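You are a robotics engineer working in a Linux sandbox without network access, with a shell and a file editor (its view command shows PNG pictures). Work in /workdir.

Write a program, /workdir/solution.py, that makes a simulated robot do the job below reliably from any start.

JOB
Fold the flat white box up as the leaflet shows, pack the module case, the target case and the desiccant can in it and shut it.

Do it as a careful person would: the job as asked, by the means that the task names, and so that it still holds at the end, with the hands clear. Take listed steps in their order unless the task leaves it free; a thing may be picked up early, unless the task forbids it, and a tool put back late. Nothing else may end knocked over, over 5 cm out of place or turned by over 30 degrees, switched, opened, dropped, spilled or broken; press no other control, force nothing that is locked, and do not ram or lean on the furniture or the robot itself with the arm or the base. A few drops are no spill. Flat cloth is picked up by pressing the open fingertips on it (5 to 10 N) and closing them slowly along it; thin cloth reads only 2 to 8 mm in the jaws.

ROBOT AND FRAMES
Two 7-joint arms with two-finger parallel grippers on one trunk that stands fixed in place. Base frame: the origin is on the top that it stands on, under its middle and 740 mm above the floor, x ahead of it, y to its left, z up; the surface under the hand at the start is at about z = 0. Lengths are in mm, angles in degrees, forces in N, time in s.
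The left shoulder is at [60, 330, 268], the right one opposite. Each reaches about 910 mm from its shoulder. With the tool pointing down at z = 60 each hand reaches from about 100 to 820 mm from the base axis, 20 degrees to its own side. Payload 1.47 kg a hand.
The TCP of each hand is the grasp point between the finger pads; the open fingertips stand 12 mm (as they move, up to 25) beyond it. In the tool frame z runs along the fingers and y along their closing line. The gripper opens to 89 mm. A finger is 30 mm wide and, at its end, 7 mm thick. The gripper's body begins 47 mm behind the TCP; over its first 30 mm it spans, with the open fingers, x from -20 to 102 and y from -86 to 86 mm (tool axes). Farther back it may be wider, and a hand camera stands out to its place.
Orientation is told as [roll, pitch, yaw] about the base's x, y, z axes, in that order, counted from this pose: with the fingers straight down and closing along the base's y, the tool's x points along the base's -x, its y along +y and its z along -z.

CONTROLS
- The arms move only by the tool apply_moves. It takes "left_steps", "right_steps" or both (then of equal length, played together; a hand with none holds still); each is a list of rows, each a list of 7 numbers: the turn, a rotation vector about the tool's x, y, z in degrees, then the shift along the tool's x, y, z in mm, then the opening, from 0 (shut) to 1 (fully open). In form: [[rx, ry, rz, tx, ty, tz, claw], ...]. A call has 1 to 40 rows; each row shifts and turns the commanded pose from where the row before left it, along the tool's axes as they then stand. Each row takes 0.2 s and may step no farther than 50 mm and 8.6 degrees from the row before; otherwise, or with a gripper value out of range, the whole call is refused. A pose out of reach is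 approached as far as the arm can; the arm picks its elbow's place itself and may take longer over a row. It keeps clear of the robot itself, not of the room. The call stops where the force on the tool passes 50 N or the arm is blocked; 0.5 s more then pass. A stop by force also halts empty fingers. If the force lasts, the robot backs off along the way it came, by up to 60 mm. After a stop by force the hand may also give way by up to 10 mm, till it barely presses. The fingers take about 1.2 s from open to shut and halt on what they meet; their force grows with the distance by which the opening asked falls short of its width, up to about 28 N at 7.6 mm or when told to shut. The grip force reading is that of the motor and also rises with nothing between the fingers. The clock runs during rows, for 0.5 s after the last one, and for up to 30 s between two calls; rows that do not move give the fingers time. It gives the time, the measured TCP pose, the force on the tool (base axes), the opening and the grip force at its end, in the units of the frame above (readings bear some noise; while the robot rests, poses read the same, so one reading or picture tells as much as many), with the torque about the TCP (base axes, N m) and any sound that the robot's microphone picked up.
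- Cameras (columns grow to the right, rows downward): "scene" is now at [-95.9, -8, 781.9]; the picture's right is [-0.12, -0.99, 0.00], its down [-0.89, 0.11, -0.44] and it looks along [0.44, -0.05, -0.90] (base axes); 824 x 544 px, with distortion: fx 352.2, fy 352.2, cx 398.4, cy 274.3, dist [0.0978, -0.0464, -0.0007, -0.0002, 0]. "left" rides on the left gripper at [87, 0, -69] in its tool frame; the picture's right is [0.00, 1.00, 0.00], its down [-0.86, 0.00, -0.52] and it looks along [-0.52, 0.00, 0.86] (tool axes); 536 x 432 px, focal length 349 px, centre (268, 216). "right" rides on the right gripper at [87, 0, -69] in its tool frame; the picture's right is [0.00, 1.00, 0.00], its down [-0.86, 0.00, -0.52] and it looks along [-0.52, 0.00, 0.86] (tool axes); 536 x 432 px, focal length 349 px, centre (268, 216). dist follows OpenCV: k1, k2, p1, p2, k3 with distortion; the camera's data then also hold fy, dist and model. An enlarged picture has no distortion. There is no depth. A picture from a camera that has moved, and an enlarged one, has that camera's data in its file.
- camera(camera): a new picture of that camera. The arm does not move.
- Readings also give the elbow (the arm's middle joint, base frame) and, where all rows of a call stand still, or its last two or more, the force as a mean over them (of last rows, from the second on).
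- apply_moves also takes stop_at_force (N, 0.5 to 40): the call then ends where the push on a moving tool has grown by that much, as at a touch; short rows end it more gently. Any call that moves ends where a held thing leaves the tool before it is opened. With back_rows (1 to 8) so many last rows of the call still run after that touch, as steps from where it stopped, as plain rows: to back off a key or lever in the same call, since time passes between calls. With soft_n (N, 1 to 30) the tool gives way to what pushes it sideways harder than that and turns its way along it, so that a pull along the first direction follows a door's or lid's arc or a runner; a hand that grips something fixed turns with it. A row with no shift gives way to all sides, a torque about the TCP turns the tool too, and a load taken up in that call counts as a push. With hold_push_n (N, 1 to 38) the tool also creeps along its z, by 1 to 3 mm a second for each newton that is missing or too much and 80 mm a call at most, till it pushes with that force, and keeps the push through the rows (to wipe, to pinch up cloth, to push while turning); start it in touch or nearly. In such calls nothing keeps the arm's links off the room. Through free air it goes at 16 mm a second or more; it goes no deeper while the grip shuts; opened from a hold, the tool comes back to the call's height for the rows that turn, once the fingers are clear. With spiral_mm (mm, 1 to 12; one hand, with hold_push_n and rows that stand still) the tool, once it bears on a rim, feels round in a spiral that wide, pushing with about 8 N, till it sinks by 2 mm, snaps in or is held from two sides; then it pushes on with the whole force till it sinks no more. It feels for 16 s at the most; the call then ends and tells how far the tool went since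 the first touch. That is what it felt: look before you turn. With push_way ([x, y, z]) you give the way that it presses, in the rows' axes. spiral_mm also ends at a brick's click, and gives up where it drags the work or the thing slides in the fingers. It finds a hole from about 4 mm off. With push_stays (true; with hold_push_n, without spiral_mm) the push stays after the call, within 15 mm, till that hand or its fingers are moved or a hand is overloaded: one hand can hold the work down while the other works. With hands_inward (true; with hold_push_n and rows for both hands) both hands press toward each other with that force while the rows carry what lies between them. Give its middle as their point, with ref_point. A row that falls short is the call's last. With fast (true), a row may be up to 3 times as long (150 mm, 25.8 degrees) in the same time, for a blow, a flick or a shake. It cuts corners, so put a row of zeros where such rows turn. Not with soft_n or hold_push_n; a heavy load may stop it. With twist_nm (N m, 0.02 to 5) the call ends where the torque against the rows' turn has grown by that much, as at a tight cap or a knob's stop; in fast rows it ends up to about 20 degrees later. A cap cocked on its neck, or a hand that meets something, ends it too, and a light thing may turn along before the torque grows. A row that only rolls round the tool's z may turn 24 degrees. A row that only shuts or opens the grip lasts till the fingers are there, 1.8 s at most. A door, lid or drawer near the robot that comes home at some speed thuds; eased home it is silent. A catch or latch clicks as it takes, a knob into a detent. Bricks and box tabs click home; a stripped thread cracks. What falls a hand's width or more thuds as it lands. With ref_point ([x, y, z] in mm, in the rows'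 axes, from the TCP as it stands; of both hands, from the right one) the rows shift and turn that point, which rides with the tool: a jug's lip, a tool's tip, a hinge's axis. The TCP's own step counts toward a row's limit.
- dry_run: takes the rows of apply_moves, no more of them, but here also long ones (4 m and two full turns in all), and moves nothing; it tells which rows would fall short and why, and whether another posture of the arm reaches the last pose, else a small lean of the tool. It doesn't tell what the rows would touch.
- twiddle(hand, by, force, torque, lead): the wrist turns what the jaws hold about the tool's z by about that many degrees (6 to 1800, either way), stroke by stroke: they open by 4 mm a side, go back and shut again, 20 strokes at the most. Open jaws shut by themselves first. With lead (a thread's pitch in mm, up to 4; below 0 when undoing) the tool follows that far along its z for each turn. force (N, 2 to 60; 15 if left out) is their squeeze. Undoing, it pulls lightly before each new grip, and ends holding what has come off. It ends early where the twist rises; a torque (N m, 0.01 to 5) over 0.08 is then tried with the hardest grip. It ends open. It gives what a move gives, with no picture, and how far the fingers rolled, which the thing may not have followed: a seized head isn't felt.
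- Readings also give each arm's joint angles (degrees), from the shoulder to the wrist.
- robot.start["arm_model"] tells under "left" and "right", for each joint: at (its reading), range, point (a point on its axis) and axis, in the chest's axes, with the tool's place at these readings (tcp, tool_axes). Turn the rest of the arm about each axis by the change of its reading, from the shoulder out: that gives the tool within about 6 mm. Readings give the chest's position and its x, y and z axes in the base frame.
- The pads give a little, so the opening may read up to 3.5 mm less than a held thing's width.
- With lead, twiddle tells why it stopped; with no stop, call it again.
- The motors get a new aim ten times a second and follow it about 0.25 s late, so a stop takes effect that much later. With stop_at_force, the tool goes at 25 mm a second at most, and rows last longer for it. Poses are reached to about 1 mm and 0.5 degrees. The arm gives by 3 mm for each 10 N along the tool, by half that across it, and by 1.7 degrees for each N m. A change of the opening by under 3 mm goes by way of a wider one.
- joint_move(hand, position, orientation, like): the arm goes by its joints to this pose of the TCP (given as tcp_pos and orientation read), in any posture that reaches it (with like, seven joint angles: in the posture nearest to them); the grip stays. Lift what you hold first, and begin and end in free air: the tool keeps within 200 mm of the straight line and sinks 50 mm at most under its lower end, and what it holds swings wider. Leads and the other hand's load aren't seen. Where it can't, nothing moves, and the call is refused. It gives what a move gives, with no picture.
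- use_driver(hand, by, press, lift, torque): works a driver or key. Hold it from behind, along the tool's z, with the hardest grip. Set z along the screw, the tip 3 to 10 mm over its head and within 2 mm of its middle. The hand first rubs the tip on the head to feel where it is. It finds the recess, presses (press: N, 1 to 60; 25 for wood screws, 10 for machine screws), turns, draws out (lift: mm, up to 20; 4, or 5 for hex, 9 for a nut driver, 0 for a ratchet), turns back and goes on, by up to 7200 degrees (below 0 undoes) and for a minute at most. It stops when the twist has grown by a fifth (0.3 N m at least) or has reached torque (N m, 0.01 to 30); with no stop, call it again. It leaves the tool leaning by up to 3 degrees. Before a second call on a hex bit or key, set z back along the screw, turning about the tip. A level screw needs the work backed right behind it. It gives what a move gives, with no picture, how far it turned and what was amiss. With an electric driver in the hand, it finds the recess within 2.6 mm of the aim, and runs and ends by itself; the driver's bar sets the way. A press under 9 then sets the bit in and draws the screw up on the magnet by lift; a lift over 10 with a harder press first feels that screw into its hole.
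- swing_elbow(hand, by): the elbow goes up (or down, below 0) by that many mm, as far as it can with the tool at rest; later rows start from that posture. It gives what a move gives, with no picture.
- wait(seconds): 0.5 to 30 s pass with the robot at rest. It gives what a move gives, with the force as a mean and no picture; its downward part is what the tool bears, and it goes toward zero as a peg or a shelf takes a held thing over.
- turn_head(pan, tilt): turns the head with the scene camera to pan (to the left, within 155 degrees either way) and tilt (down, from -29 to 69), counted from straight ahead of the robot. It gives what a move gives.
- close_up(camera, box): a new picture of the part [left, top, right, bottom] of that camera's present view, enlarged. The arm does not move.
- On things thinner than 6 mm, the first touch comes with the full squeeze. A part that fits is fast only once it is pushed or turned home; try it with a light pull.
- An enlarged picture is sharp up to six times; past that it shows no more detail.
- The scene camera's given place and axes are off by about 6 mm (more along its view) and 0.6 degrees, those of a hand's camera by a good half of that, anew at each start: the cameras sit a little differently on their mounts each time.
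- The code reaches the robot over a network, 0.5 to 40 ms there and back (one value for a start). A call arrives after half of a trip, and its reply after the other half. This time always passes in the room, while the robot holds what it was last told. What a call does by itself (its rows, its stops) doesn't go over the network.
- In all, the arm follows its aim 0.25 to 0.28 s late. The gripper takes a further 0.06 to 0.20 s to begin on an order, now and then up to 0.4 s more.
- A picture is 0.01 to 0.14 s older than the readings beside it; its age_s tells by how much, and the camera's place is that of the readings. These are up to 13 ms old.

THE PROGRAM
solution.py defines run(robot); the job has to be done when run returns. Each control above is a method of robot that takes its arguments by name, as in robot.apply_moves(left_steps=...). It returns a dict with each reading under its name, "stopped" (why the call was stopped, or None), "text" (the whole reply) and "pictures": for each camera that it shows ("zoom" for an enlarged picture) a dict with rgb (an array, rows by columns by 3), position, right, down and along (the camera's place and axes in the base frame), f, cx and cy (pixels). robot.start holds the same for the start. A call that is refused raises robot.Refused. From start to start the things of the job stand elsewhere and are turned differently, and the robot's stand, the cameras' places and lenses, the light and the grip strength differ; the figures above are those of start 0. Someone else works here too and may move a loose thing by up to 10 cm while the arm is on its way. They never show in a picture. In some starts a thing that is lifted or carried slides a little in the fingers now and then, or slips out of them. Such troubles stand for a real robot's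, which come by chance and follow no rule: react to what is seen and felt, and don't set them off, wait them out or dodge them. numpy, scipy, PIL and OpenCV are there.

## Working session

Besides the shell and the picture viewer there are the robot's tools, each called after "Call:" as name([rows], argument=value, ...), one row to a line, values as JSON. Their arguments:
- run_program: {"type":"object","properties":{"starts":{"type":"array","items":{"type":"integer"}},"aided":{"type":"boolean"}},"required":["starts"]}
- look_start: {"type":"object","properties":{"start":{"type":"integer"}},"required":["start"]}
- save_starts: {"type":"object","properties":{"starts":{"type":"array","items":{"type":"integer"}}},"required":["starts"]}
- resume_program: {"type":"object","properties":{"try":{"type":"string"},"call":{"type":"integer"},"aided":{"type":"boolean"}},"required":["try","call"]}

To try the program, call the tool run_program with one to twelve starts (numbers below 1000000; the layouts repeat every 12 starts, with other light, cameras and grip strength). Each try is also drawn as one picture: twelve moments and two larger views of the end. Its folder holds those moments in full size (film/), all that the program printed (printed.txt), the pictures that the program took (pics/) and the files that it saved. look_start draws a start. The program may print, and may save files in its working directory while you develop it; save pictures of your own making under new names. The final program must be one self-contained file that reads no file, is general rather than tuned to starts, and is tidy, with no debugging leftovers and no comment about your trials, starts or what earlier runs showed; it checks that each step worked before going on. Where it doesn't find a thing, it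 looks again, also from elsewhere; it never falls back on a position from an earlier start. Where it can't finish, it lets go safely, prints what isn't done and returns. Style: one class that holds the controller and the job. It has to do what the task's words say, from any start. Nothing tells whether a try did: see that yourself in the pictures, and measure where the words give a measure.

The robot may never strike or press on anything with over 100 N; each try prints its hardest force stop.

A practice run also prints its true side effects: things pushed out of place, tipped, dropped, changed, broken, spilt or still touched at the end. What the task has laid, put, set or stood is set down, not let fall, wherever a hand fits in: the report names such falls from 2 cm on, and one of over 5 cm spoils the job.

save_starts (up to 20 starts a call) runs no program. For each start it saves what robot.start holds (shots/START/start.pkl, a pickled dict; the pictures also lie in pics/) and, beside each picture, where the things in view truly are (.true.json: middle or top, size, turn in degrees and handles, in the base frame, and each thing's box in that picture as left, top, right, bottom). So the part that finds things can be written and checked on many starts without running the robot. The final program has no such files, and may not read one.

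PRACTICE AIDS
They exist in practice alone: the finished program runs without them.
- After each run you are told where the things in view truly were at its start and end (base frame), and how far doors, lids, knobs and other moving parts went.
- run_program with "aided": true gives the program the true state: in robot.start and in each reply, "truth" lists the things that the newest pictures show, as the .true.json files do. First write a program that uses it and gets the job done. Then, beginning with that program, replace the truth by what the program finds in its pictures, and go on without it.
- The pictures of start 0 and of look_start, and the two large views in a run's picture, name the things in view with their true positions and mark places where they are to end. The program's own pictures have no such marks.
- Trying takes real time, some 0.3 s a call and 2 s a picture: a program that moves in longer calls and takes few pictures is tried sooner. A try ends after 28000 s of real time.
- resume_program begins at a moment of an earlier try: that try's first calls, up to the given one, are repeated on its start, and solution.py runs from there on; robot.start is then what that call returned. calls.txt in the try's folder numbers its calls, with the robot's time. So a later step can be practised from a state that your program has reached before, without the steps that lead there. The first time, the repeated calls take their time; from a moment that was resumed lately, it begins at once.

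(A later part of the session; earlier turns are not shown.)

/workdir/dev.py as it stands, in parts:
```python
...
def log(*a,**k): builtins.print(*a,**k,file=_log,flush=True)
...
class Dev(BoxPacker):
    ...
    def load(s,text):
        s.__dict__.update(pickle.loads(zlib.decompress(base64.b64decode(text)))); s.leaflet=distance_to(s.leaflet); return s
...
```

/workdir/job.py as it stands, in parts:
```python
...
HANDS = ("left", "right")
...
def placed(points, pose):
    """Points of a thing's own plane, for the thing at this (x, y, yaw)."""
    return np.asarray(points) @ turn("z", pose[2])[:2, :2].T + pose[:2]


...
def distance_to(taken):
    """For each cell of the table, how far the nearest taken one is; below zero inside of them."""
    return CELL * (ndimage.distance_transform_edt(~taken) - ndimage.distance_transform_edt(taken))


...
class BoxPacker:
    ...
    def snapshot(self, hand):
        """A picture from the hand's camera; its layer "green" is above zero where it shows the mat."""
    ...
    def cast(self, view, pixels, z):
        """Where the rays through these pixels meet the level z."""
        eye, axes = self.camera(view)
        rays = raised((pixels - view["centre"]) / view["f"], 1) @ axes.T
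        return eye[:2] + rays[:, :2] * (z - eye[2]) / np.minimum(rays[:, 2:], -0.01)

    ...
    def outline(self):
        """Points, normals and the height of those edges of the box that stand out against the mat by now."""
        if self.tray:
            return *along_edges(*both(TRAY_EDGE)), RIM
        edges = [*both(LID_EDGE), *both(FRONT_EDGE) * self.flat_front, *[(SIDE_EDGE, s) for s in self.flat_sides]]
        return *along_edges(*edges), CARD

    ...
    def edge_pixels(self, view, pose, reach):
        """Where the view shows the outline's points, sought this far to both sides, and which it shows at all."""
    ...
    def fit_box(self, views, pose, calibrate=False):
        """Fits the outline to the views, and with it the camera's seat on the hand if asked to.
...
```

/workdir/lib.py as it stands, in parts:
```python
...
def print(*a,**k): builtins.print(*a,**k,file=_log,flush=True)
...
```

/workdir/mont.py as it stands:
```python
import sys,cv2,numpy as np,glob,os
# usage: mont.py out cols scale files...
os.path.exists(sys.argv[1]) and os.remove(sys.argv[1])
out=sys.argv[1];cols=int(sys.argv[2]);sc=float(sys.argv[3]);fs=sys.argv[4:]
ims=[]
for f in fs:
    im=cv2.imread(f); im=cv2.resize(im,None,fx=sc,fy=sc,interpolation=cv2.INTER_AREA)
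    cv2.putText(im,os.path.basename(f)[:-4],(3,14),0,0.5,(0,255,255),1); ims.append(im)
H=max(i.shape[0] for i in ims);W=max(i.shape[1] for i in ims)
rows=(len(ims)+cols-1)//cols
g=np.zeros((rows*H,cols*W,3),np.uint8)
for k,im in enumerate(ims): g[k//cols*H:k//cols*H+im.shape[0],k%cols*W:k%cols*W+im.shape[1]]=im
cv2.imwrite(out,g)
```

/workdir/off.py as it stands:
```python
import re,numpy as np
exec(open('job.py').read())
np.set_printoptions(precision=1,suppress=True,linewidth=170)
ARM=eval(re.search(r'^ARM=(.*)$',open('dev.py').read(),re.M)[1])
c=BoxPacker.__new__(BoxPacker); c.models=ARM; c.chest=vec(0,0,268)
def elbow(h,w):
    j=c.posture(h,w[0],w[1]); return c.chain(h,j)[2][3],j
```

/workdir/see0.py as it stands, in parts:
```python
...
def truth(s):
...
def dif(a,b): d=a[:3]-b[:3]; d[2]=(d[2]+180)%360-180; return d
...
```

Call:
run_program(starts=[12,13,18,22])

```text
start 12: the program ran to its end; ended at 322 s after 189 calls; force stops 0; side effects: none; picture: runs/052_start12/film.png
truly, at the start (base frame, mm): flat white box middle [139.0, 170.0, 2.0], turned -176.0 degrees; module case middle [517.0, -288.0, 10.0], turned -38.0 degrees; flat white box inside top [140.0, 168.0, 3.0], turned -176.0 degrees; target case middle [329.0, -383.0, 11.0], turned -169.0 degrees; desiccant can middle [308.0, -312.0, 14.0], turned -43.0 degrees; leaflet middle [448.0, 248.0, 133.0], turned -84.0 degrees; flat white box left back ear middle [252.0, 77.0, 2.0], turned to 0.0 degrees (shut 90.0, open 0.0); flat white box left lid wing middle [249.0, -23.0, 2.0], turned to 0.0 degrees (shut 90.0, open 0.0); flat white box left side middle [245.0, 177.0, 2.0], turned to 0.0 degrees (shut 90.0, open 0.0); hex key middle [259.0, -212.0, 2.0],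 turned -104.0 degrees; hex key middle [499.0, -152.0, 1.0], turned -78.0 degrees; flat white box back wall middle [146.0, 69.0, 2.0], turned to -0.0 degrees (shut 90.0, open 0.0); flat white box lid middle [153.0, -27.0, 2.0], turned to 0.0 degrees (shut 90.0, open 0.0); flat white box left front ear middle [238.0, 279.0, 2.0], turned to 0.0 degrees (shut 90.0, open 0.0); flat white box lid flap middle [159.0, -118.0, 2.0], turned to 0.0 degrees (shut 90.0, open 0.0)
truly, at the end (base frame, mm): flat white box middle [224.0, 14.0, 2.0], turned 0.0 degrees; module case middle [517.0, -288.0, 10.0], turned -38.0 degrees; flat white box inside top [224.0, 16.0, 3.0], turned 0.0 degrees; target case middle [329.0, -383.0, 11.0], turned -169.0 degrees; desiccant can middle [308.0, -312.0, 14.0], turned -43.0 degrees; leaflet middle [448.0, 248.0, 133.0], turned -84.0 degrees; hex key middle [259.0, -212.0, 2.0], turned -104.0 degrees; flat white box lid flap middle [225.0, 303.0, 2.0], turned to -0.0 degrees (shut 90.0, open 0.0); flat white box right lid wing middle [321.0, 214.0, 2.0], turned to 0.0 degrees (shut 90.0, open 0.0); flat white box inner wall middle [224.0, -133.0, 3.0], turned to 0.1 degrees (shut 90.0, open 0.0); flat white box right front ear middle [330.0, -89.0, 3.0], turned to 1.3 degrees (shut 90.0, open 0.0); flat white box wall top middle [224.0, -110.0, 2.0], turned to 0.2 degrees (shut 90.0, open 0.0); flat white box lid middle [225.0, 211.0, 2.0], turned to -0.0 degrees (shut 90.0, open 0.0); flat white box front wall middle [224.0, -87.0, 2.0], turned to 1.0 degrees (shut 90.0, open 0.0); hex key middle [499.0, -152.0, 1.0], turned -78.0 degrees; flat white box left front ear middle [134.0, -88.0, 21.0], turned to -1.3 degrees (shut 90.0, open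 0.0)
truly, parts that move: flat white box left back ear turns from 90 (shut) to 0 (open) degrees: 0 at the start, -1.7 to 16.2 on the way, 9 at the end; flat white box left lid wing turns from 90 (shut) to 0 (open) degrees: 0 at the start, 0 to 0 on the way, 0 at the end; flat white box left side turns from 90 (shut) to 0 (open) degrees: 0 at the start, 0 to 135.1 on the way, 79.8 at the end; flat white box back wall turns from 90 (shut) to 0 (open) degrees: -0 at the start, -1.6 to 0.6 on the way, 0 at the end; flat white box lid turns from 90 (shut) to 0 (open) degrees: 0 at the start, -0.7 to 0 on the way, -0 at the end; flat white box left front ear turns from 90 (shut) to 0 (open) degrees: 0 at the start, -1.7 to 0 on the way, -1.3 at the end; flat white box lid flap turns from 90 (shut) to 0 (open) degrees: 0 at the start, 0 to 0 on the way, -0 at the end; flat white box inner wall turns from 90 (shut) to 0 (open) degrees: 0 at the start, 0 to 0.1 on the way, 0.1 at the end

start 13: the program ran to its end; ended at 89 s after 59 calls; force stops 0; side effects: sample box is still touched; picture: runs/052_start13/film.png
truly, at the start (base frame, mm): flat white box middle [175.0, -138.0, 2.0], turned 37.0 degrees; module case middle [255.0, -563.0, 10.0], turned 169.0 degrees; target case middle [280.0, -410.0, 11.0], turned -169.0 degrees; desiccant can middle [579.0, -316.0, 14.0], turned 58.0 degrees; leaflet middle [503.0, -39.0, 133.0], turned -87.0 degrees; hex key middle [352.0, -381.0, 2.0], turned -115.0 degrees; hex key middle [499.0, -352.0, 1.0], turned -78.0 degrees; flat white box inner wall middle [263.0, -255.0, 2.0], turned to 0.0 degrees (shut 90.0, open 0.0); flat white box right front ear middle [321.0, -156.0, 2.0], turned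 to 0.0 degrees (shut 90.0, open 0.0); flat white box right side middle [260.0, -74.0, 2.0], turned to 0.0 degrees (shut 90.0, open 0.0); flat white box wall top middle [250.0, -237.0, 2.0], turned to 0.0 degrees (shut 90.0, open 0.0); flat white box front wall middle [236.0, -219.0, 2.0], turned to -0.0 degrees (shut 90.0, open 0.0); flat white box left front ear middle [152.0, -284.0, 2.0], turned to 0.0 degrees (shut 90.0, open 0.0)
truly, at the end (base frame, mm): flat white box middle [175.0, -138.0, 2.0], turned 37.0 degrees; module case middle [255.0, -563.0, 10.0], turned 169.0 degrees; flat white box inside top [174.0, -137.0, 3.0], turned 37.0 degrees; target case middle [280.0, -410.0, 11.0], turned -169.0 degrees; desiccant can middle [579.0, -316.0, 14.0], turned 58.0 degrees; flat white box left side middle [90.0, -202.0, 2.0], turned to 0.3 degrees (shut 90.0, open 0.0); flat white box left back ear middle [30.0, -122.0, 2.0], turned to 0.4 degrees (shut 90.0, open 0.0); flat white box right side middle [260.0, -74.0, 2.0], turned to -0.0 degrees (shut 90.0, open 0.0); flat white box back wall middle [114.0, -57.0, 2.0], turned to 0.2 degrees (shut 90.0, open 0.0); flat white box left front ear middle [152.0, -284.0, 2.0], turned to 0.0 degrees (shut 90.0, open 0.0); flat white box front wall middle [236.0, -219.0, 2.0], turned to 0.0 degrees (shut 90.0, open 0.0); flat white box right front ear middle [321.0, -156.0, 2.0], turned to -0.0 degrees (shut 90.0, open 0.0); flat white box left lid wing middle [-22.0, -37.0, 2.0], turned to -0.0 degrees (shut 90.0, open 0.0); flat white box lid middle [56.0, 19.0, 2.0], turned to -0.1 degrees (shut 90.0, open 0.0); flat white box wall top middle [250.0, -237.0, 2.0], turned to -0.0 degrees (shut 90.0, open 0.0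); flat white box inner wall middle [263.0, -255.0, 2.0], turned to -0.0 degrees (shut 90.0, open 0.0)
truly, parts that move: flat white box inner wall turns from 90 (shut) to 0 (open) degrees: 0 at the start, 0 to 0 on the way, -0 at the end; flat white box right front ear turns from 90 (shut) to 0 (open) degrees: 0 at the start, 0 to 0 on the way, -0 at the end; flat white box right side turns from 90 (shut) to 0 (open) degrees: 0 at the start, -0.1 to 0 on the way, -0 at the end; flat white box wall top turns from 90 (shut) to 0 (open) degrees: 0 at the start, 0 to 0 on the way, -0 at the end; flat white box front wall turns from 90 (shut) to 0 (open) degrees: -0 at the start, -0 to -0 on the way, 0 at the end; flat white box left front ear turns from 90 (shut) to 0 (open) degrees: 0 at the start, 0 to 0 on the way, 0 at the end; flat white box right back ear turns from 90 (shut) to 0 (open) degrees: 0 at the start, 0 to 0 on the way, 0 at the end; flat white box back wall turns from 90 (shut) to 0 (open) degrees: -0 at the start, -0 to 0.2 on the way, 0.2 at the end

start 18: the program ran to its end; ended at 355 s after 210 calls; force stops 0; side effects: none; picture: runs/052_start18/film.png
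truly, at the start (base frame, mm): flat white box middle [132.0, 174.0, 2.0], turned -7.0 degrees; module case middle [563.0, -504.0, 10.0], turned -82.0 degrees; flat white box inside top [132.0, 176.0, 3.0], turned -7.0 degrees; target case middle [432.0, -290.0, 11.0], turned 116.0 degrees; desiccant can middle [314.0, -497.0, 14.0], turned -151.0 degrees; leaflet middle [498.0, 17.0, 133.0], turned -89.0 degrees; hex key middle [499.0, -352.0, 1.0], turned -78.0 degrees; hex key middle [259.0, -412.0, 2.0], turned -104.0 degrees; flat white box wall top middle [118.0, 51.0, 2.0], turned to 0.0 degrees (shut 90.0, open 0.0); flat white box front wall middle [120.0, 74.0, 2.0], turned to -0.0 degrees (shut 90.0, open 0.0); flat white box inner wall middle [115.0, 29.0, 2.0], turned to 0.0 degrees (shut 90.0, open 0.0)
truly, at the end (base frame, mm): flat white box middle [246.0, 15.0, 2.0], turned 0.0 degrees; module case middle [563.0, -504.0, 10.0], turned -82.0 degrees; flat white box inside top [246.0, 17.0, 3.0], turned 0.0 degrees; target case middle [432.0, -290.0, 11.0], turned 116.0 degrees; desiccant can middle [314.0, -497.0, 14.0], turned -151.0 degrees; flat white box lid flap middle [245.0, 304.0, 2.0], turned to -0.0 degrees (shut 90.0, open 0.0); flat white box right front ear middle [337.0, -87.0, 21.0], turned to -1.3 degrees (shut 90.0, open 0.0); flat white box inner wall middle [247.0, -131.0, 2.0], turned to 0.0 degrees (shut 90.0, open 0.0); flat white box right lid wing middle [342.0, 216.0, 2.0], turned to 0.0 degrees (shut 90.0, open 0.0); flat white box wall top middle [247.0, -109.0, 2.0], turned to 0.0 degrees (shut 90.0, open 0.0); flat white box lid middle [245.0, 212.0, 2.0], turned to -0.2 degrees (shut 90.0, open 0.0); flat white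 box front wall middle [247.0, -86.0, 2.0], turned to 0.2 degrees (shut 90.0, open 0.0); flat white box left front ear middle [156.0, -88.0, 20.0], turned to 0.1 degrees (shut 90.0, open 0.0); flat white box right back ear middle [336.0, 116.0, 20.0], turned to -1.3 degrees (shut 90.0, open 0.0); flat white box left lid wing middle [149.0, 215.0, 2.0], turned to 0.7 degrees (shut 90.0, open 0.0); hex key middle [259.0, -412.0, 2.0], turned -104.0 degrees
truly, parts that move: flat white box wall top turns from 90 (shut) to 0 (open) degrees: 0 at the start, 0 to 0 on the way, 0 at the end; flat white box front wall turns from 90 (shut) to 0 (open) degrees: -0 at the start, -0 to 0.8 on the way, 0.2 at the end; flat white box inner wall turns from 90 (shut) to 0 (open) degrees: 0 at the start, 0 to 0 on the way, 0 at the end; flat white box right lid wing turns from 90 (shut) to 0 (open) degrees: 0 at the start, 0 to 0 on the way, 0 at the end; flat white box lid turns from 90 (shut) to 0 (open) degrees: 0 at the start, -0.5 to 0.2 on the way, -0.2 at the end; flat white box lid flap turns from 90 (shut) to 0 (open) degrees: 0 at the start, 0 to 0 on the way, -0 at the end; flat white box back wall turns from 90 (shut) to 0 (open) degrees: -0 at the start, -1.2 to 0.4 on the way, 0.1 at the end; flat white box right side turns from 90 (shut) to 0 (open) degrees: 0 at the start, -0.3 to 135.2 on the way, 79.9 at the end

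start 22: the program ran to its end; ended at 583 s after 331 calls; force stops 2, the hardest at 56 N; side effects: none; picture: runs/052_start22/film.png
truly, at the start (base frame, mm): flat white box middle [214.0, 250.0, 2.0], turned 180.0 degrees; module case middle [420.0, -355.0, 10.0], turned -120.0 degrees; flat white box inside top [214.0, 249.0, 3.0], turned 180.0 degrees; target case middle [187.0, -192.0, 11.0], turned 80.0 degrees; desiccant can middle [362.0, 78.0, 14.0], turned 161.0 degrees; leaflet middle [505.0, 130.0, 133.0], turned -93.0 degrees; flat white box left side middle [320.0, 250.0, 2.0], turned to 0.0 degrees (shut 90.0, open 0.0); flat white box left back ear middle [319.0, 149.0, 2.0], turned to 0.0 degrees (shut 90.0, open 0.0); flat white box left front ear middle [321.0, 352.0, 2.0], turned to 0.0 degrees (shut 90.0, open 0.0); flat white box left lid wing middle [309.0, 50.0, 2.0], turned to 0.0 degrees (shut 90.0, open 0.0); flat white box back wall middle [213.0, 149.0, 2.0], turned to -0.0 degrees (shut 90.0, open 0.0); hex key middle [259.0, -212.0, 2.0], turned -104.0 degrees; hex key middle [499.0, -152.0, 1.0], turned -78.0 degrees; flat white box front wall middle [215.0, 352.0, 2.0], turned to -0.0 degrees (shut 90.0, open 0.0); flat white box lid middle [213.0, 53.0, 2.0], turned to 0.0 degrees (shut 90.0, open 0.0); flat white box wall top middle [215.0, 375.0, 2.0], turned to 0.0 degrees (shut 90.0, open 0.0)
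truly, at the end (base frame, mm): flat white box middle [245.0, 28.0, 2.0], turned 0.0 degrees; module case middle [420.0, -355.0, 10.0], turned -120.0 degrees; flat white box inside top [245.0, 30.0, 3.0], turned 0.0 degrees; flat white box lid flap middle [245.0, 317.0, 2.0], turned to 0.0 degrees (shut 90.0, open 0.0); flat white box right lid wing middle [342.0, 228.0, 2.0], turned to 0.0 degrees (shut 90.0, open 0.0); flat white box lid middle [245.0, 225.0, 2.0], turned to -0.1 degrees (shut 90.0, open 0.0); flat white box left lid wing middle [148.0, 228.0, 2.0], turned to 0.0 degrees (shut 90.0, open 0.0); flat white box right back ear middle [317.0, 108.0, 27.0], turned to 85.9 degrees (shut 90.0, open 0.0); flat white box back wall middle [245.0, 129.0, 2.0], turned to 0.1 degrees (shut 90.0, open 0.0); leaflet middle [505.0, 130.0, 133.0], turned -93.0 degrees; flat white box right side middle [338.0, 28.0, 20.0], turned to 71.5 degrees (shut 90.0, open 0.0); flat white box left back ear middle [175.0, 109.0, 26.0], turned to 84.1 degrees (shut 90.0, open 0.0); flat white box right front ear middle [314.0, -52.0, 28.0], turned to 86.1 degrees (shut 90.0, open 0.0); flat white box left side middle [153.0, 28.0, 21.0], turned to 74.7 degrees (shut 90.0, open 0.0); flat white box left front ear middle [176.0, -51.0, 27.0], turned to 88.4 degrees (shut 90.0, open 0.0); flat white box front wall middle [245.0, -73.0, 2.0], turned to 1.1 degrees (shut 90.0, open 0.0)
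truly, parts that move: flat white box left side turns from 90 (shut) to 0 (open) degrees: 0 at the start, 0 to 132.5 on the way, 74.7 at the end; flat white box left back ear turns from 90 (shut) to 0 (open) degrees: 0 at the start, -0.2 to 144.8 on the way, 84.1 at the end; flat white box left front ear turns from 90 (shut) to 0 (open) degrees: 0 at the start, 0 to 149.6 on the way, 88.4 at the end; flat white box left lid wing turns from 90 (shut) to 0 (open) degrees: 0 at the start, 0 to 0 on the way, 0 at the end; flat white box back wall turns from 90 (shut) to 0 (open) degrees: -0 at the start, -2.4 to 0.8 on the way, 0.1 at the end; flat white box front wall turns from 90 (shut) to 0 (open) degrees: -0 at the start, -0 to 1.4 on the way, 1.1 at the end; flat white box lid turns from 90 (shut) to 0 (open) degrees: 0 at the start, -1.4 to 0.1 on the way, -0.1 at the end; flat white box wall top turns from 90 (shut) to 0 (open) degrees: 0 at the start, 0 to 0.2 on the way, 0.2 at the end
```

```bash
cd /workdir; cut -c1-170 runs/052_start12/log.txt | grep -v carried | head -60; echo; tail -5 runs/052_start13/log.txt | cut -c1-300; echo; grep -E "<|TROUBLE|FAIL|stance|mat " runs/052_start18/log.txt runs/052_start22/log.txt -h| cut -c1-260
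```

```text
[0 0s] STEP survey
[31 42s] calibrated right [ 138.3  170.  -176.3] 0.84 [-0.9 -0.2  4.2  0.2 -0.2  0. ]
[31 42s] STEP clear_space
[31 42s] work [224.  16.   0.]
[31 42s] STEP first_side
[35 48s] located [ 138.3  169.7 -176.3] 0.84
[35 48s] stance 16 side -1 lifter right [ 90.  180.   10.   30.   93.7  18.6]
[50 73s] pin l at[65.2 29.5  3.3] F[-0.7 -3.4 35.3] w0.0
[56 83s] mat r at[-140.3   31.2   -0.1] F[1.  1.9 0.2] w0.0
[57 84s] edge r at[-132.7   30.2   -0.3] F[-4.2  0.8 -0.2] w0.0
[58 88s] lifted r at[-124.8   31.3   23.9] F[-11.8   0.8   0.2] w0.0
[59 90s] on r at[-86.2  30.2  33.6] F[-0.5 -0.3 -0.2] w0.0
[62 94s] still low r at[-138.5   31.1   -0.2] F[-1.8  0.3 -0.3] w0.0
[63 96s] edge r at[-138.4   30.5    1. ] F[-11.2   0.3   1.7] w0.0
[64 99s] lifted r at[-120.1   29.5   26.7] F[-9.4  3.4  6.6] w0.0
[65 102s] on r at[-87.9  28.7  34.4] F[-4.3 -1.4  0. ] w0.0
[68 106s] rest r at[-125.4   29.     2.6] F[-2.1  0.7  1.7] w0.0
[69 112s] bent r at[-76.4  30.3  19.5] F[-4.1  2.1  3.5] w0.0
[71 125s] after r at[-114.5   29.9   23.9] F[-0.5  0.4 -0.6] w0.0
[79 142s] STEP match_hands
[85 151s] located [ 137.8  169.  -176.2] 0.79
[92 163s] pinched the side r at[-88.7  40.5  13.2] F[-0.6  0.   0.4] w2.7
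[105 195s] located [235.9  25.3  19.1] 0.72
[112 206s] pinched the side r at[-89.7  41.2  15.4] F[0.7 0.8 0.5] w3.0
[121 218s] located [222.8  13.7  -0.3] 0.99
[135 236s] calibrated right [220.5  13.8  -2.6] 0.99 [ 6.4 -1.8  4.7 -0.  -1.6  1.9]
[150 255s] calibrated left [219.6  14.6  -3.8] 0.99 [13.3  1.3  4.7 -0.3 -2.2  3.1]
[150 255s] STEP second_side
[156 266s] located [220.5  13.7  -2.5] 0.99
[156 266s] stance 28 side 1 lifter right [90.  90.   0.   0.  48.8 41.3]
[163 279s] TROUBLE the box has shifted l at[-62.2   0.4  46.5] F[ 0.2 -0.7 -0.5] w0.3 r at[ 110.  -228.8  167.6] F[0.2 0.1 0.3] w88.8
[174 296s] located [220.5  14.   -2.5] 0.99
[174 296s] stance 29 side 1 lifter right [90.  90.   0.   0.  48.6 41.2]
[181 310s] TROUBLE the box has shifted l at[-64.3   1.2  44.6] F[-0.3  0.7  0.2] w0.0 r at[ 109.  -229.5  167.7] F[-0.6 -0.  -0.2] w88.8
FAIL the box has shifted
END 189

[58 88s] TROUBLE the left hand was held up: the arm fell short l at[76.1 30.8 18.8] F[-0.1  0.1  0.4] w0.0 r at[-64.6  30.4   3.7] F[-0.4 -0.1 33.1] w0.1
  <59> left hand out of reach, approached as far as the arm can: row 4 (row 4: the arm would meet the other arm; short by 7.0 mm and 0.0 degrees)
  <59> SHORT [('left', array([ -1.2,   0.3, -15.1]), [-3.6, 20.5, 71.8, 135.8, -29.9, 41.2, 37.1])]
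FAIL the left hand was held up: the arm fell short
END 59

[35 48s] stance 11 side 1 lifter right [270.    0.  -10.  -58.   86.6  13.9]
[56 85s] mat r at[138.4 -58.8  -0.2] F[0.2 0.3 1.1] w0.0
[143 236s] stance 10 side -1 lifter right [270.   90.   20.   30.   20.7 114.5]
[164 266s] mat r at[-139.1   29.9   -0.2] F[0.1 0.1 0. ] w0.3
[180 312s] STEP <lambda>
[188 324s] TROUBLE the box has shifted l at[ 66.3 317.  167.2] F[-0.   0.2  0.1] w89.0 r at[ -0.3 -39.7  55.5] F[ 0.3 -0.5 -0.2] w0.0
[203 346s] TROUBLE the box has shifted l at[ 66.5 316.4 167.6] F[-0.4 -0.1 -0.5] w89.0 r at[ -0.3 -39.3  56.1] F[ 0.3  0.1 -0.3] w0.0
FAIL the box has shifted
[62 95s] stance 25 side -1 lifter left [ 90.  180.   20.   30.   32.7  58. ]
[82 129s] mat l at[-140.1   31.1   -0.1] F[-0.1 -0.4 -0.1] w0.0
[180 297s] stance 29 side 1 lifter right [90.   0.   0.  58.  45.  41.9]
[199 326s] mat r at[139.6  57.8  -0.1] F[ 0.1 -0.1  0.1] w0.1
  <201> stopped in row 13 (left hand): the force on the tool passed its limit at 50 N (the readings are from after the stop); the commanded pose is now the measured one
[225 390s] STEP <lambda>
[254 451s] STEP <lambda>
  <276> stopped in row 15 (right hand): the force on the tool passed its limit at 56 N (the readings are from after the stop); the commanded pose is now the measured one
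[276 491s] TROUBLE the right hand was held up: stopped in row 15 (right hand): the force on the tool passed its limit at 56 N (the readings are from after the stop); the commanded pose is now the measured one l at[ 0.3 40.1  3.1] F[-0.5  2.3  3. ] w0.0 r at[  
```

```bash
cd /workdir && cut -c1-250 runs/052_start13/log.txt | sed -n 7,22p; echo; grep -E "calibr|located" runs/052_start18/log.txt | cut -c1-120; echo; sed -n '3,16p' runs/052_start22/log.txt | cut -c1-150;  grep -A24 "254 451s" runs/052_start22/log.txt | sed 's/the force on the tool.*measured one//' | cut -c1-250; cat runs/052_start22/calls.txt | sed -n '270,278p' | cut -c1-150
```

```text
[37 50s] stance 15 side 1 lifter left [ 90.    0.   20.   30.  104.8  20. ]
[50 74s] pin r at[-64.6  30.5   3.7] F[ 1.4  0.7 30. ] w0.1
[56 83s] mat l at[137.9  28.    0. ] F[ 0.2 -0.3  0.2] w0.0
[57 84s] edge l at[130.2  29.7   1.4] F[1.8 0.7 4.2] w0.0
  <58> left hand out of reach, approached as far as the arm can: row 11 (row 11: the arm would meet the robot's body; short by 1.0 mm and 0.0 degrees)
  <58> SHORT [('left', array([-36.8, -26.5,  -5. ]), [15.5, 18.8, 51.2, 136.8, -26.4, 33.7, 34.2])]
[58 88s] TROUBLE the left hand was held up: the arm fell short l at[76.1 30.8 18.8] F[-0.1  0.1  0.4] w0.0 r at[-64.6  30.4   3.7] F[-0.4 -0.1 33.1] w0.1
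  <59> left hand out of reach, approached as far as the arm can: row 4 (row 4: the arm would meet the other arm; short by 7.0 mm and 0.0 degrees)
  <59> SHORT [('left', array([ -1.2,   0.3, -15.1]), [-3.6, 20.5, 71.8, 135.8, -29.9, 41.2, 37.1])]
FAIL the left hand was held up: the arm fell short
END 59

[31 42s] calibrated right [131.2 176.3  -7.6] 0.86 [ 1.9 -1.6 -3.5  0.1 -0.6  0.6]
[35 48s] located [131.1 176.2  -7.6] 0.86
[89 162s] located [129.8 175.6  -7.8] 0.82
[108 190s] located [242.6  17.5  -1. ] 0.98
[122 207s] calibrated right [241.9  16.6  -2.1] 0.99 [ 6.8 -1.8 -3.1  0.1 -1.4  1.5]
[137 226s] calibrated left [242.5  16.9  -1.5] 0.99 [ 7.  -1.   8.7  0.  -0.9  1.4]
[143 236s] located [242.1  16.6  -2.1] 0.98
[183 316s] located [243.8  15.4  -1.8] 0.97
[198 337s] located [243.7  15.7  -1.8] 0.97

[31 42s] STEP clear_space
[31 42s] work [244.  28.   0.]
[31 42s] approach target case [ 188.7 -190.8   79.9] [ 16.   0. -20.]
[37 54s] pinched the target case r at[ 22.5 441.4  10. ] F[-0.1  0.2  0.3] w47.7
[37 54s] aside [ 320. -220.]
[41 61s] set r at[-108.2  470.2   10.2] F[ 0.2 -0.4  0. ] w47.7
[43 63s] approach desiccant can [362.8  78.2   3.6] [ 18. 330.  10.]
[52 80s] pinched the desiccant can r at[-148.4  171.1    7.5] F[ 0.4  0.7 -0.2] w28.1
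[52 80s] aside [ 404. -200.]
[56 87s] set r at[-193.5  448.4    7.9] F[-0.1  0.2  0.2] w28.1
[58 90s] STEP first_side
[62 95s] located [ 215.1  251.  -180.4] 0.91
[62 95s] stance 25 side -1 lifter left [ 90.  180.   20.   30.   32.7  58. ]
[77 122s] pin r at[64.2 28.8  4.2] F[ 0.1  2.4 31. ] w0.2
[254 451s] STEP <lambda>
[257 455s] located [243.2  26.8  -1.2] 0.98
[266 466s] pin l at[ 0.3 39.6  2.6] F[-4.2  4.2 16.5] w0.0
[271 476s] ear r at[-55.8 -59.1   9.5] F[0.7 0.  0.9] w0.3
[273 484s] ear rest r at[ -71.1 -107.1    9.6] F[-0.4 -0.1 -0.3] w0.3
  <276> stopped in row 15 (right hand): 
[276 491s] TROUBLE the right hand was held up: stopped in row 15 (right hand):  l at[ 0.3 40.1  3.1] F[-0.5  2.3  3. ] w0.0 r at[  84.4 -100.3   29.4] F[1.1 0.1 0. ] w0.3
[285 504s] located [233.6  32.8  -3.6] 1.00
[293 514s] pinched the side r at[88.5 40.5 14.2] F[-0.5  0.3  0.4] w2.7
[295 516s] carried r at[89.  39.6 30.7] F[-0.4 -0.7 -0.5] w3.5
[302 524s] located [244.8  29.1  -0.7] 1.00
[311 536s] pin l at[ 0.1 39.8  2.5] F[-4.6  3.  15.2] w0.0
[316 546s] ear r at[-57.  -61.8   9.2] F[-0.1 -0.1  0.3] w0.1
[318 554s] ear rest r at[ -72.4 -108.7    8.9] F[-0.6  0.7 -0.4] w0.1
[321 564s] ear r at[ 58.6 -59.    8.4] F[ 0.8 -0.5  0.4] w0.1
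[323 572s] ear rest r at[  74.1 -109.     8.8] F[-0.   0.9 -0.2] w0.1
[328 580s] STEP locate
[331 583s] located [245.3  28.6  -0.8] 1.00
END 331
270 471.1 s apply_moves
271 476.2 s apply_moves
272 481.7 s wait
273 484.2 s apply_moves
274 486.7 s apply_moves
275 487.8 s apply_moves
276 491.2 s apply_moves
277 492.8 s apply_moves
278 494.3 s apply_moves
```

```bash
cd /workdir && ls runs/052_start22/pics/*.png | tail -12 | xargs -n1 basename | tr '\n' ' '; ls runs/052_start13/film | tr '\n' ' '; python3 mont.py pics/m.png 3 0.8 $(ls runs/052_start13/film/* | tail -2) $(ls runs/052_start22/pics/*.png | tail -1)
```

```text
306_right.png 310_left.png 311_right.png 329_right.png 333_left.png 334_right.png 347_right.png 352_left.png 353_right.png 357_left.png 358_right.png 378_right.png 00_0s.png 01_6s.png 02_18s.png 03_25s.png 04_31s.png 05_45s.png 06_50s.png 07_63s.png 08_68s.png 09_73s.png 10_85s.png 11_89s.png 
```

View /workdir/pics/m.png

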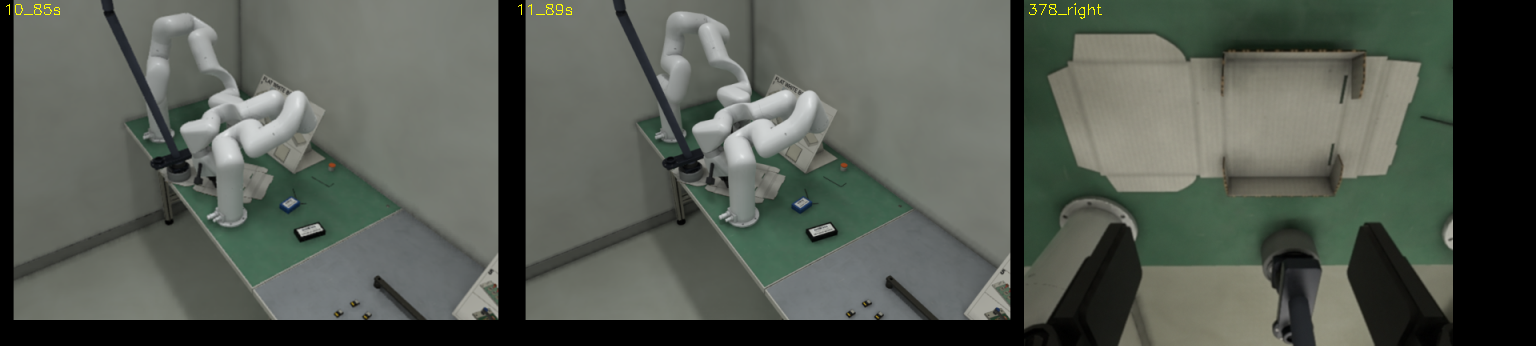

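```bash
cd /workdir
cat > vw.py <<'E'
from off import *
from see0 import truth,dif
import glob,json,pickle,zlib
class R: start={'arm_model':ARM,'chest position':[0,0,268],**{h+k:v for h in HANDS for k,v in (('_tcp_pos',[0,0,0]),('_orientation',[0,0,0]),('_width',89))}}
def new(state=None):
    c=BoxPacker(R); c.note=lambda t,*h: print('   ',t)
    if state: c.__dict__.update(pickle.loads(zlib.decompress(open(state,'rb').read()))); c.leaflet=distance_to(c.leaflet)
    return c
def getview(c,f):
    p=json.load(open(f[:-4]+'.json')); p['rgb']=cv2.imread(f)[:,:,::-1]; h=f[:-4].split('_')[-1]
    c.call=lambda *a,**k:{'pictures':{h:p}}; return c.snapshot(h)
E
cat > t7.py <<'E'
from vw import *
for s in (12,13,18,22):
    c=new(); F=sorted(glob.glob(f'runs/052_start{s}/pics/*right.png'))[1:9]; V=[getview(c,f) for f in F]; tr=truth(s%12)[0]
    for idx in ((0,1,2,3,4,5,6,7),(3,4,5,7),(4,5,6,7),(0,1,2,3,4,6)):
        c.mount['right']=np.zeros(6); p,sh=c.fit_box([V[i] for i in idx],tr,True); print(s,idx,dif(p,tr),c.mount['right'])
E
python3 t7.py
```

```text
12 (0, 1, 2, 3, 4, 5, 6, 7) [-1.22 -0.25 -0.09] [-0.78 -0.39  4.17  0.18 -0.19 -0.06]
12 (3, 4, 5, 7) [-1.26 -0.45 -0.05] [-0.9  -0.12  3.98  0.22 -0.17 -0.1 ]
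12 (4, 5, 6, 7) [-1.2  -0.07 -0.16] [-0.89 -0.39  4.37  0.18 -0.18  0.01]
12 (0, 1, 2, 3, 4, 6) [-1.18  4.38 -0.09] [-4.74 -1.44  4.71  0.06 -0.25 -0.04]
13 (0, 1, 2, 3, 4, 5, 6, 7) [ 1.01 -0.56 -0.  ] [-2.87 -0.26  9.    0.09  0.1   0.01]
13 (3, 4, 5, 7) [ 0.91 -0.39 -0.02] [-2.7   0.13  9.06  0.13  0.09  0.02]
13 (4, 5, 6, 7) [ 0.8  -0.26  0.04] [-3.19 -0.24  8.98  0.11  0.16 -0.  ]
13 (0, 1, 2, 3, 4, 6) [  4.48 -20.94  -0.03] [16.79 -2.88  7.72  0.16  0.18  0.03]
18 (0, 1, 2, 3, 4, 5, 6, 7) [-0.58  0.85  0.35] [ 0.09 -1.86 -3.15  0.06 -0.16 -0.2 ]
18 (3, 4, 5, 7) [-0.58  0.68  0.4 ] [-0.29 -1.57 -3.31  0.11 -0.09 -0.24]
18 (4, 5, 6, 7) [-0.58  0.7   0.42] [-0.38 -1.61 -3.11  0.09 -0.07 -0.26]
18 (0, 1, 2, 3, 4, 6) [-6.03 80.07  0.36] [-79.08   1.85  -0.36  -0.08  -0.18  -0.22]
22 (0, 1, 2, 3, 4, 5, 6, 7) [ 0.81  0.13 -0.03] [-2.24  1.24 -1.03  0.2  -0.09  0.21]
22 (3, 4, 5, 7) [ 0.78  0.2  -0.02] [-2.73  2.1  -0.87  0.3  -0.02  0.21]
22 (4, 5, 6, 7) [ 0.76  0.38 -0.01] [-2.75  1.34 -0.71  0.22 -0.    0.2 ]
22 (0, 1, 2, 3, 4, 6) [ 2.65 -2.77 -0.02] [-0.44 -1.41 -1.59  0.08  0.03  0.23]
```

```bash
cd /workdir && cat > t8.py <<'E'
from vw import *
def fit(c,V,pose,free):
    P,N,z=c.outline(); c.mount['right']=np.zeros(6); pose,_=c.fit_box(V,pose,True); found=[c.edge_pixels(v,pose,4) for v in V]
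    def g(x):
        c.mount['right']=x[3:9]; e=np.zeros(4); e[free]=x[9:]; C,W=placed(P,x[:3]),placed(N,(0,0,x[2])); r=[]
        for v,(q,s) in zip(V,found):
            d=(q-v['centre']); q=v['centre']+d*(1+e[0]/100+e[1]/100*(d**2).sum(1,keepdims=True)/349**2)+e[2:]
            r.append(((c.cast(v,q,z)-C[s])*W[s]).sum(1))
        return np.concatenate(r)
    o=least_squares(g,np.r_[pose,c.mount['right'],np.zeros(len(free))],loss='soft_l1',f_scale=.3); return o.x,np.median(abs(o.fun))
for s in (12,13,18,22,0,1,6,10):
    c=new(); F=sorted(glob.glob(f'runs/05[12]_start{s}/pics/*right.png'))[1:9]; V=[getview(c,f) for f in F]; tr=truth(s%12)[0]
    for free in ([],[0],[0,1,2,3]):
        x,e=fit(c,V,tr,free); print(s,dif(x,tr),x[9:],round(e,3),end=' | ')
    print()
E
python3 t8.py
```

```text
12 [-1.22 -0.26 -0.09] [] 0.245 | 12 [-1.2  -0.22 -0.1 ] [-0.48] 0.24 | 12 [-1.23 -0.19 -0.1 ] [-0.9   0.3  -0.43 -0.87] 0.232 | 
13 [ 1.02 -0.59 -0.  ] [] 0.255 | 13 [ 0.97 -0.51 -0.01] [-0.57] 0.234 | 13 [ 0.96 -0.53 -0.01] [-0.75  0.1   0.99  0.09] 0.225 | 
18 [-0.59  0.86  0.35] [] 0.304 | 18 [-0.58  0.92  0.32] [-0.76] 0.292 | 18 [-0.63  0.96  0.33] [-0.76  0.43 -1.1   0.26] 0.29 | 
22 [ 0.79  0.06 -0.03] [] 0.27 | 22 [ 0.84  0.18 -0.05] [-0.61] 0.267 | 22 [ 0.86  0.36 -0.03] [-0.57 -0.04 -1.82 -0.15] 0.25 | 
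0 [-0.25 -1.57 -0.06] [] 0.161 | 0 [-0.24 -1.57 -0.06] [-0.05] 0.157 | 0 [-0.18 -1.56 -0.07] [ 0.03 -0.31  0.51  0.48] 0.13 | 
1 [-0.85  1.3  -0.04] [] 0.257 | 1 [-0.95  1.37 -0.05] [-0.48] 0.27 | 1 [-0.84  1.24 -0.04] [-0.52  0.07 -1.14 -1.33] 0.228 | 
6 [-0.31 -1.39  0.21] [] 0.127 | 6 [-0.35 -1.41  0.22] [0.08] 0.126 | 6 [-0.45 -1.55  0.26] [-0.17  0.57 -1.67 -0.11] 0.123 | 
10 [ 0.03 -1.85 -0.08] [] 0.167 | 10 [ 0.03 -1.86 -0.08] [-0.11] 0.169 | 10 [ 0.07 -1.82 -0.09] [0.03 0.23 0.71 1.87] 0.157 | 
```

```bash
cd /workdir && grep -hE "bent|lifted|edge" runs/052_start{18,22}/log.txt | cut -c1-90; cat > t9.py <<'E'
from vw import *
c=new(); o=[]
for f in ('runs/052_start22/pics/378_right.png',sorted(glob.glob('runs/052_start18/pics/*right.png'))[-2]):
    v=getview(c,f); r,g,b=cv2.split(v['rgb']); br=np.log(r/b)
    o.append(np.hstack([cv2.imread(f)[40:270,220:470],np.repeat(np.uint8(np.clip(br*400+60,0,255))[40:270,220:470,None],3,2)]))
cv2.imwrite('pics/m.png',cv2.resize(np.hstack(o),None,fx=1.6,fy=1.6))
E
python3 t9.py
```

```text
[57 86s] edge r at[133.6 -58.    0.2] F[ 3.7 -0.5  0.9] w0.0
[58 89s] lifted r at[ 72.3 -57.6  23.5] F[-0.1  0.5 -0.7] w0.0
[62 96s] edge r at[134.2 -58.6  -0.3] F[ 4.3 -2.1  4.5] w0.0
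[63 99s] lifted r at[123.1 -59.4  24.2] F[12.  -0.6  4.1] w0.0
[68 109s] edge r at[130.8 -57.3  -0.1] F[2.3 0.9 2. ] w0.0
[69 112s] lifted r at[ 84.  -58.6  23. ] F[ 3.6 -0.1  0.4] w0.0
[73 122s] bent r at[ 77.  -57.6  19.5] F[ 5.3 -0.8  1.9] w0.0
[165 268s] edge r at[-130.7   29.8    0. ] F[-2.8 -0.1 -0.1] w0.3
[166 271s] lifted r at[-118.2   28.7   25.3] F[-11.6  -1.9   3.7] w0.3
[171 285s] bent r at[-76.9  31.1  19.9] F[-3.2  1.9  3.2] w0.3
[83 130s] edge l at[-130.9   29.7    0.2] F[-2.2  0.9  0.4] w0.0
[84 133s] lifted l at[-63.2  29.3  22.8] F[ 0.2 -0.3 -0.9] w0.0
[88 140s] edge l at[-131.6   31.1   -0.1] F[-2.   0.2  2.4] w0.0
[89 143s] lifted l at[-117.2   31.9   26.7] F[-11.6  -1.4   4.8] w0.0
[94 156s] bent l at[-76.7  30.7  19.2] F[-3.7  0.7  2.1] w0.0
[200 328s] edge r at[130.8  58.6   0. ] F[2.5 0.  0. ] w0.1
[205 336s] lifted r at[109.6  57.8  23.1] F[-0.2 -0.2 -0.5] w0.1
[210 345s] edge r at[135.7  58.    1.6] F[ 9.7 -0.3  1.7] w0.1
[211 348s] lifted r at[113.4  57.9  28.6] F[ 8.3 -2.3  6.9] w0.1
[216 362s] bent r at[76.6 58.2 19. ] F[ 3.4 -1.   3.4] w0.1
```

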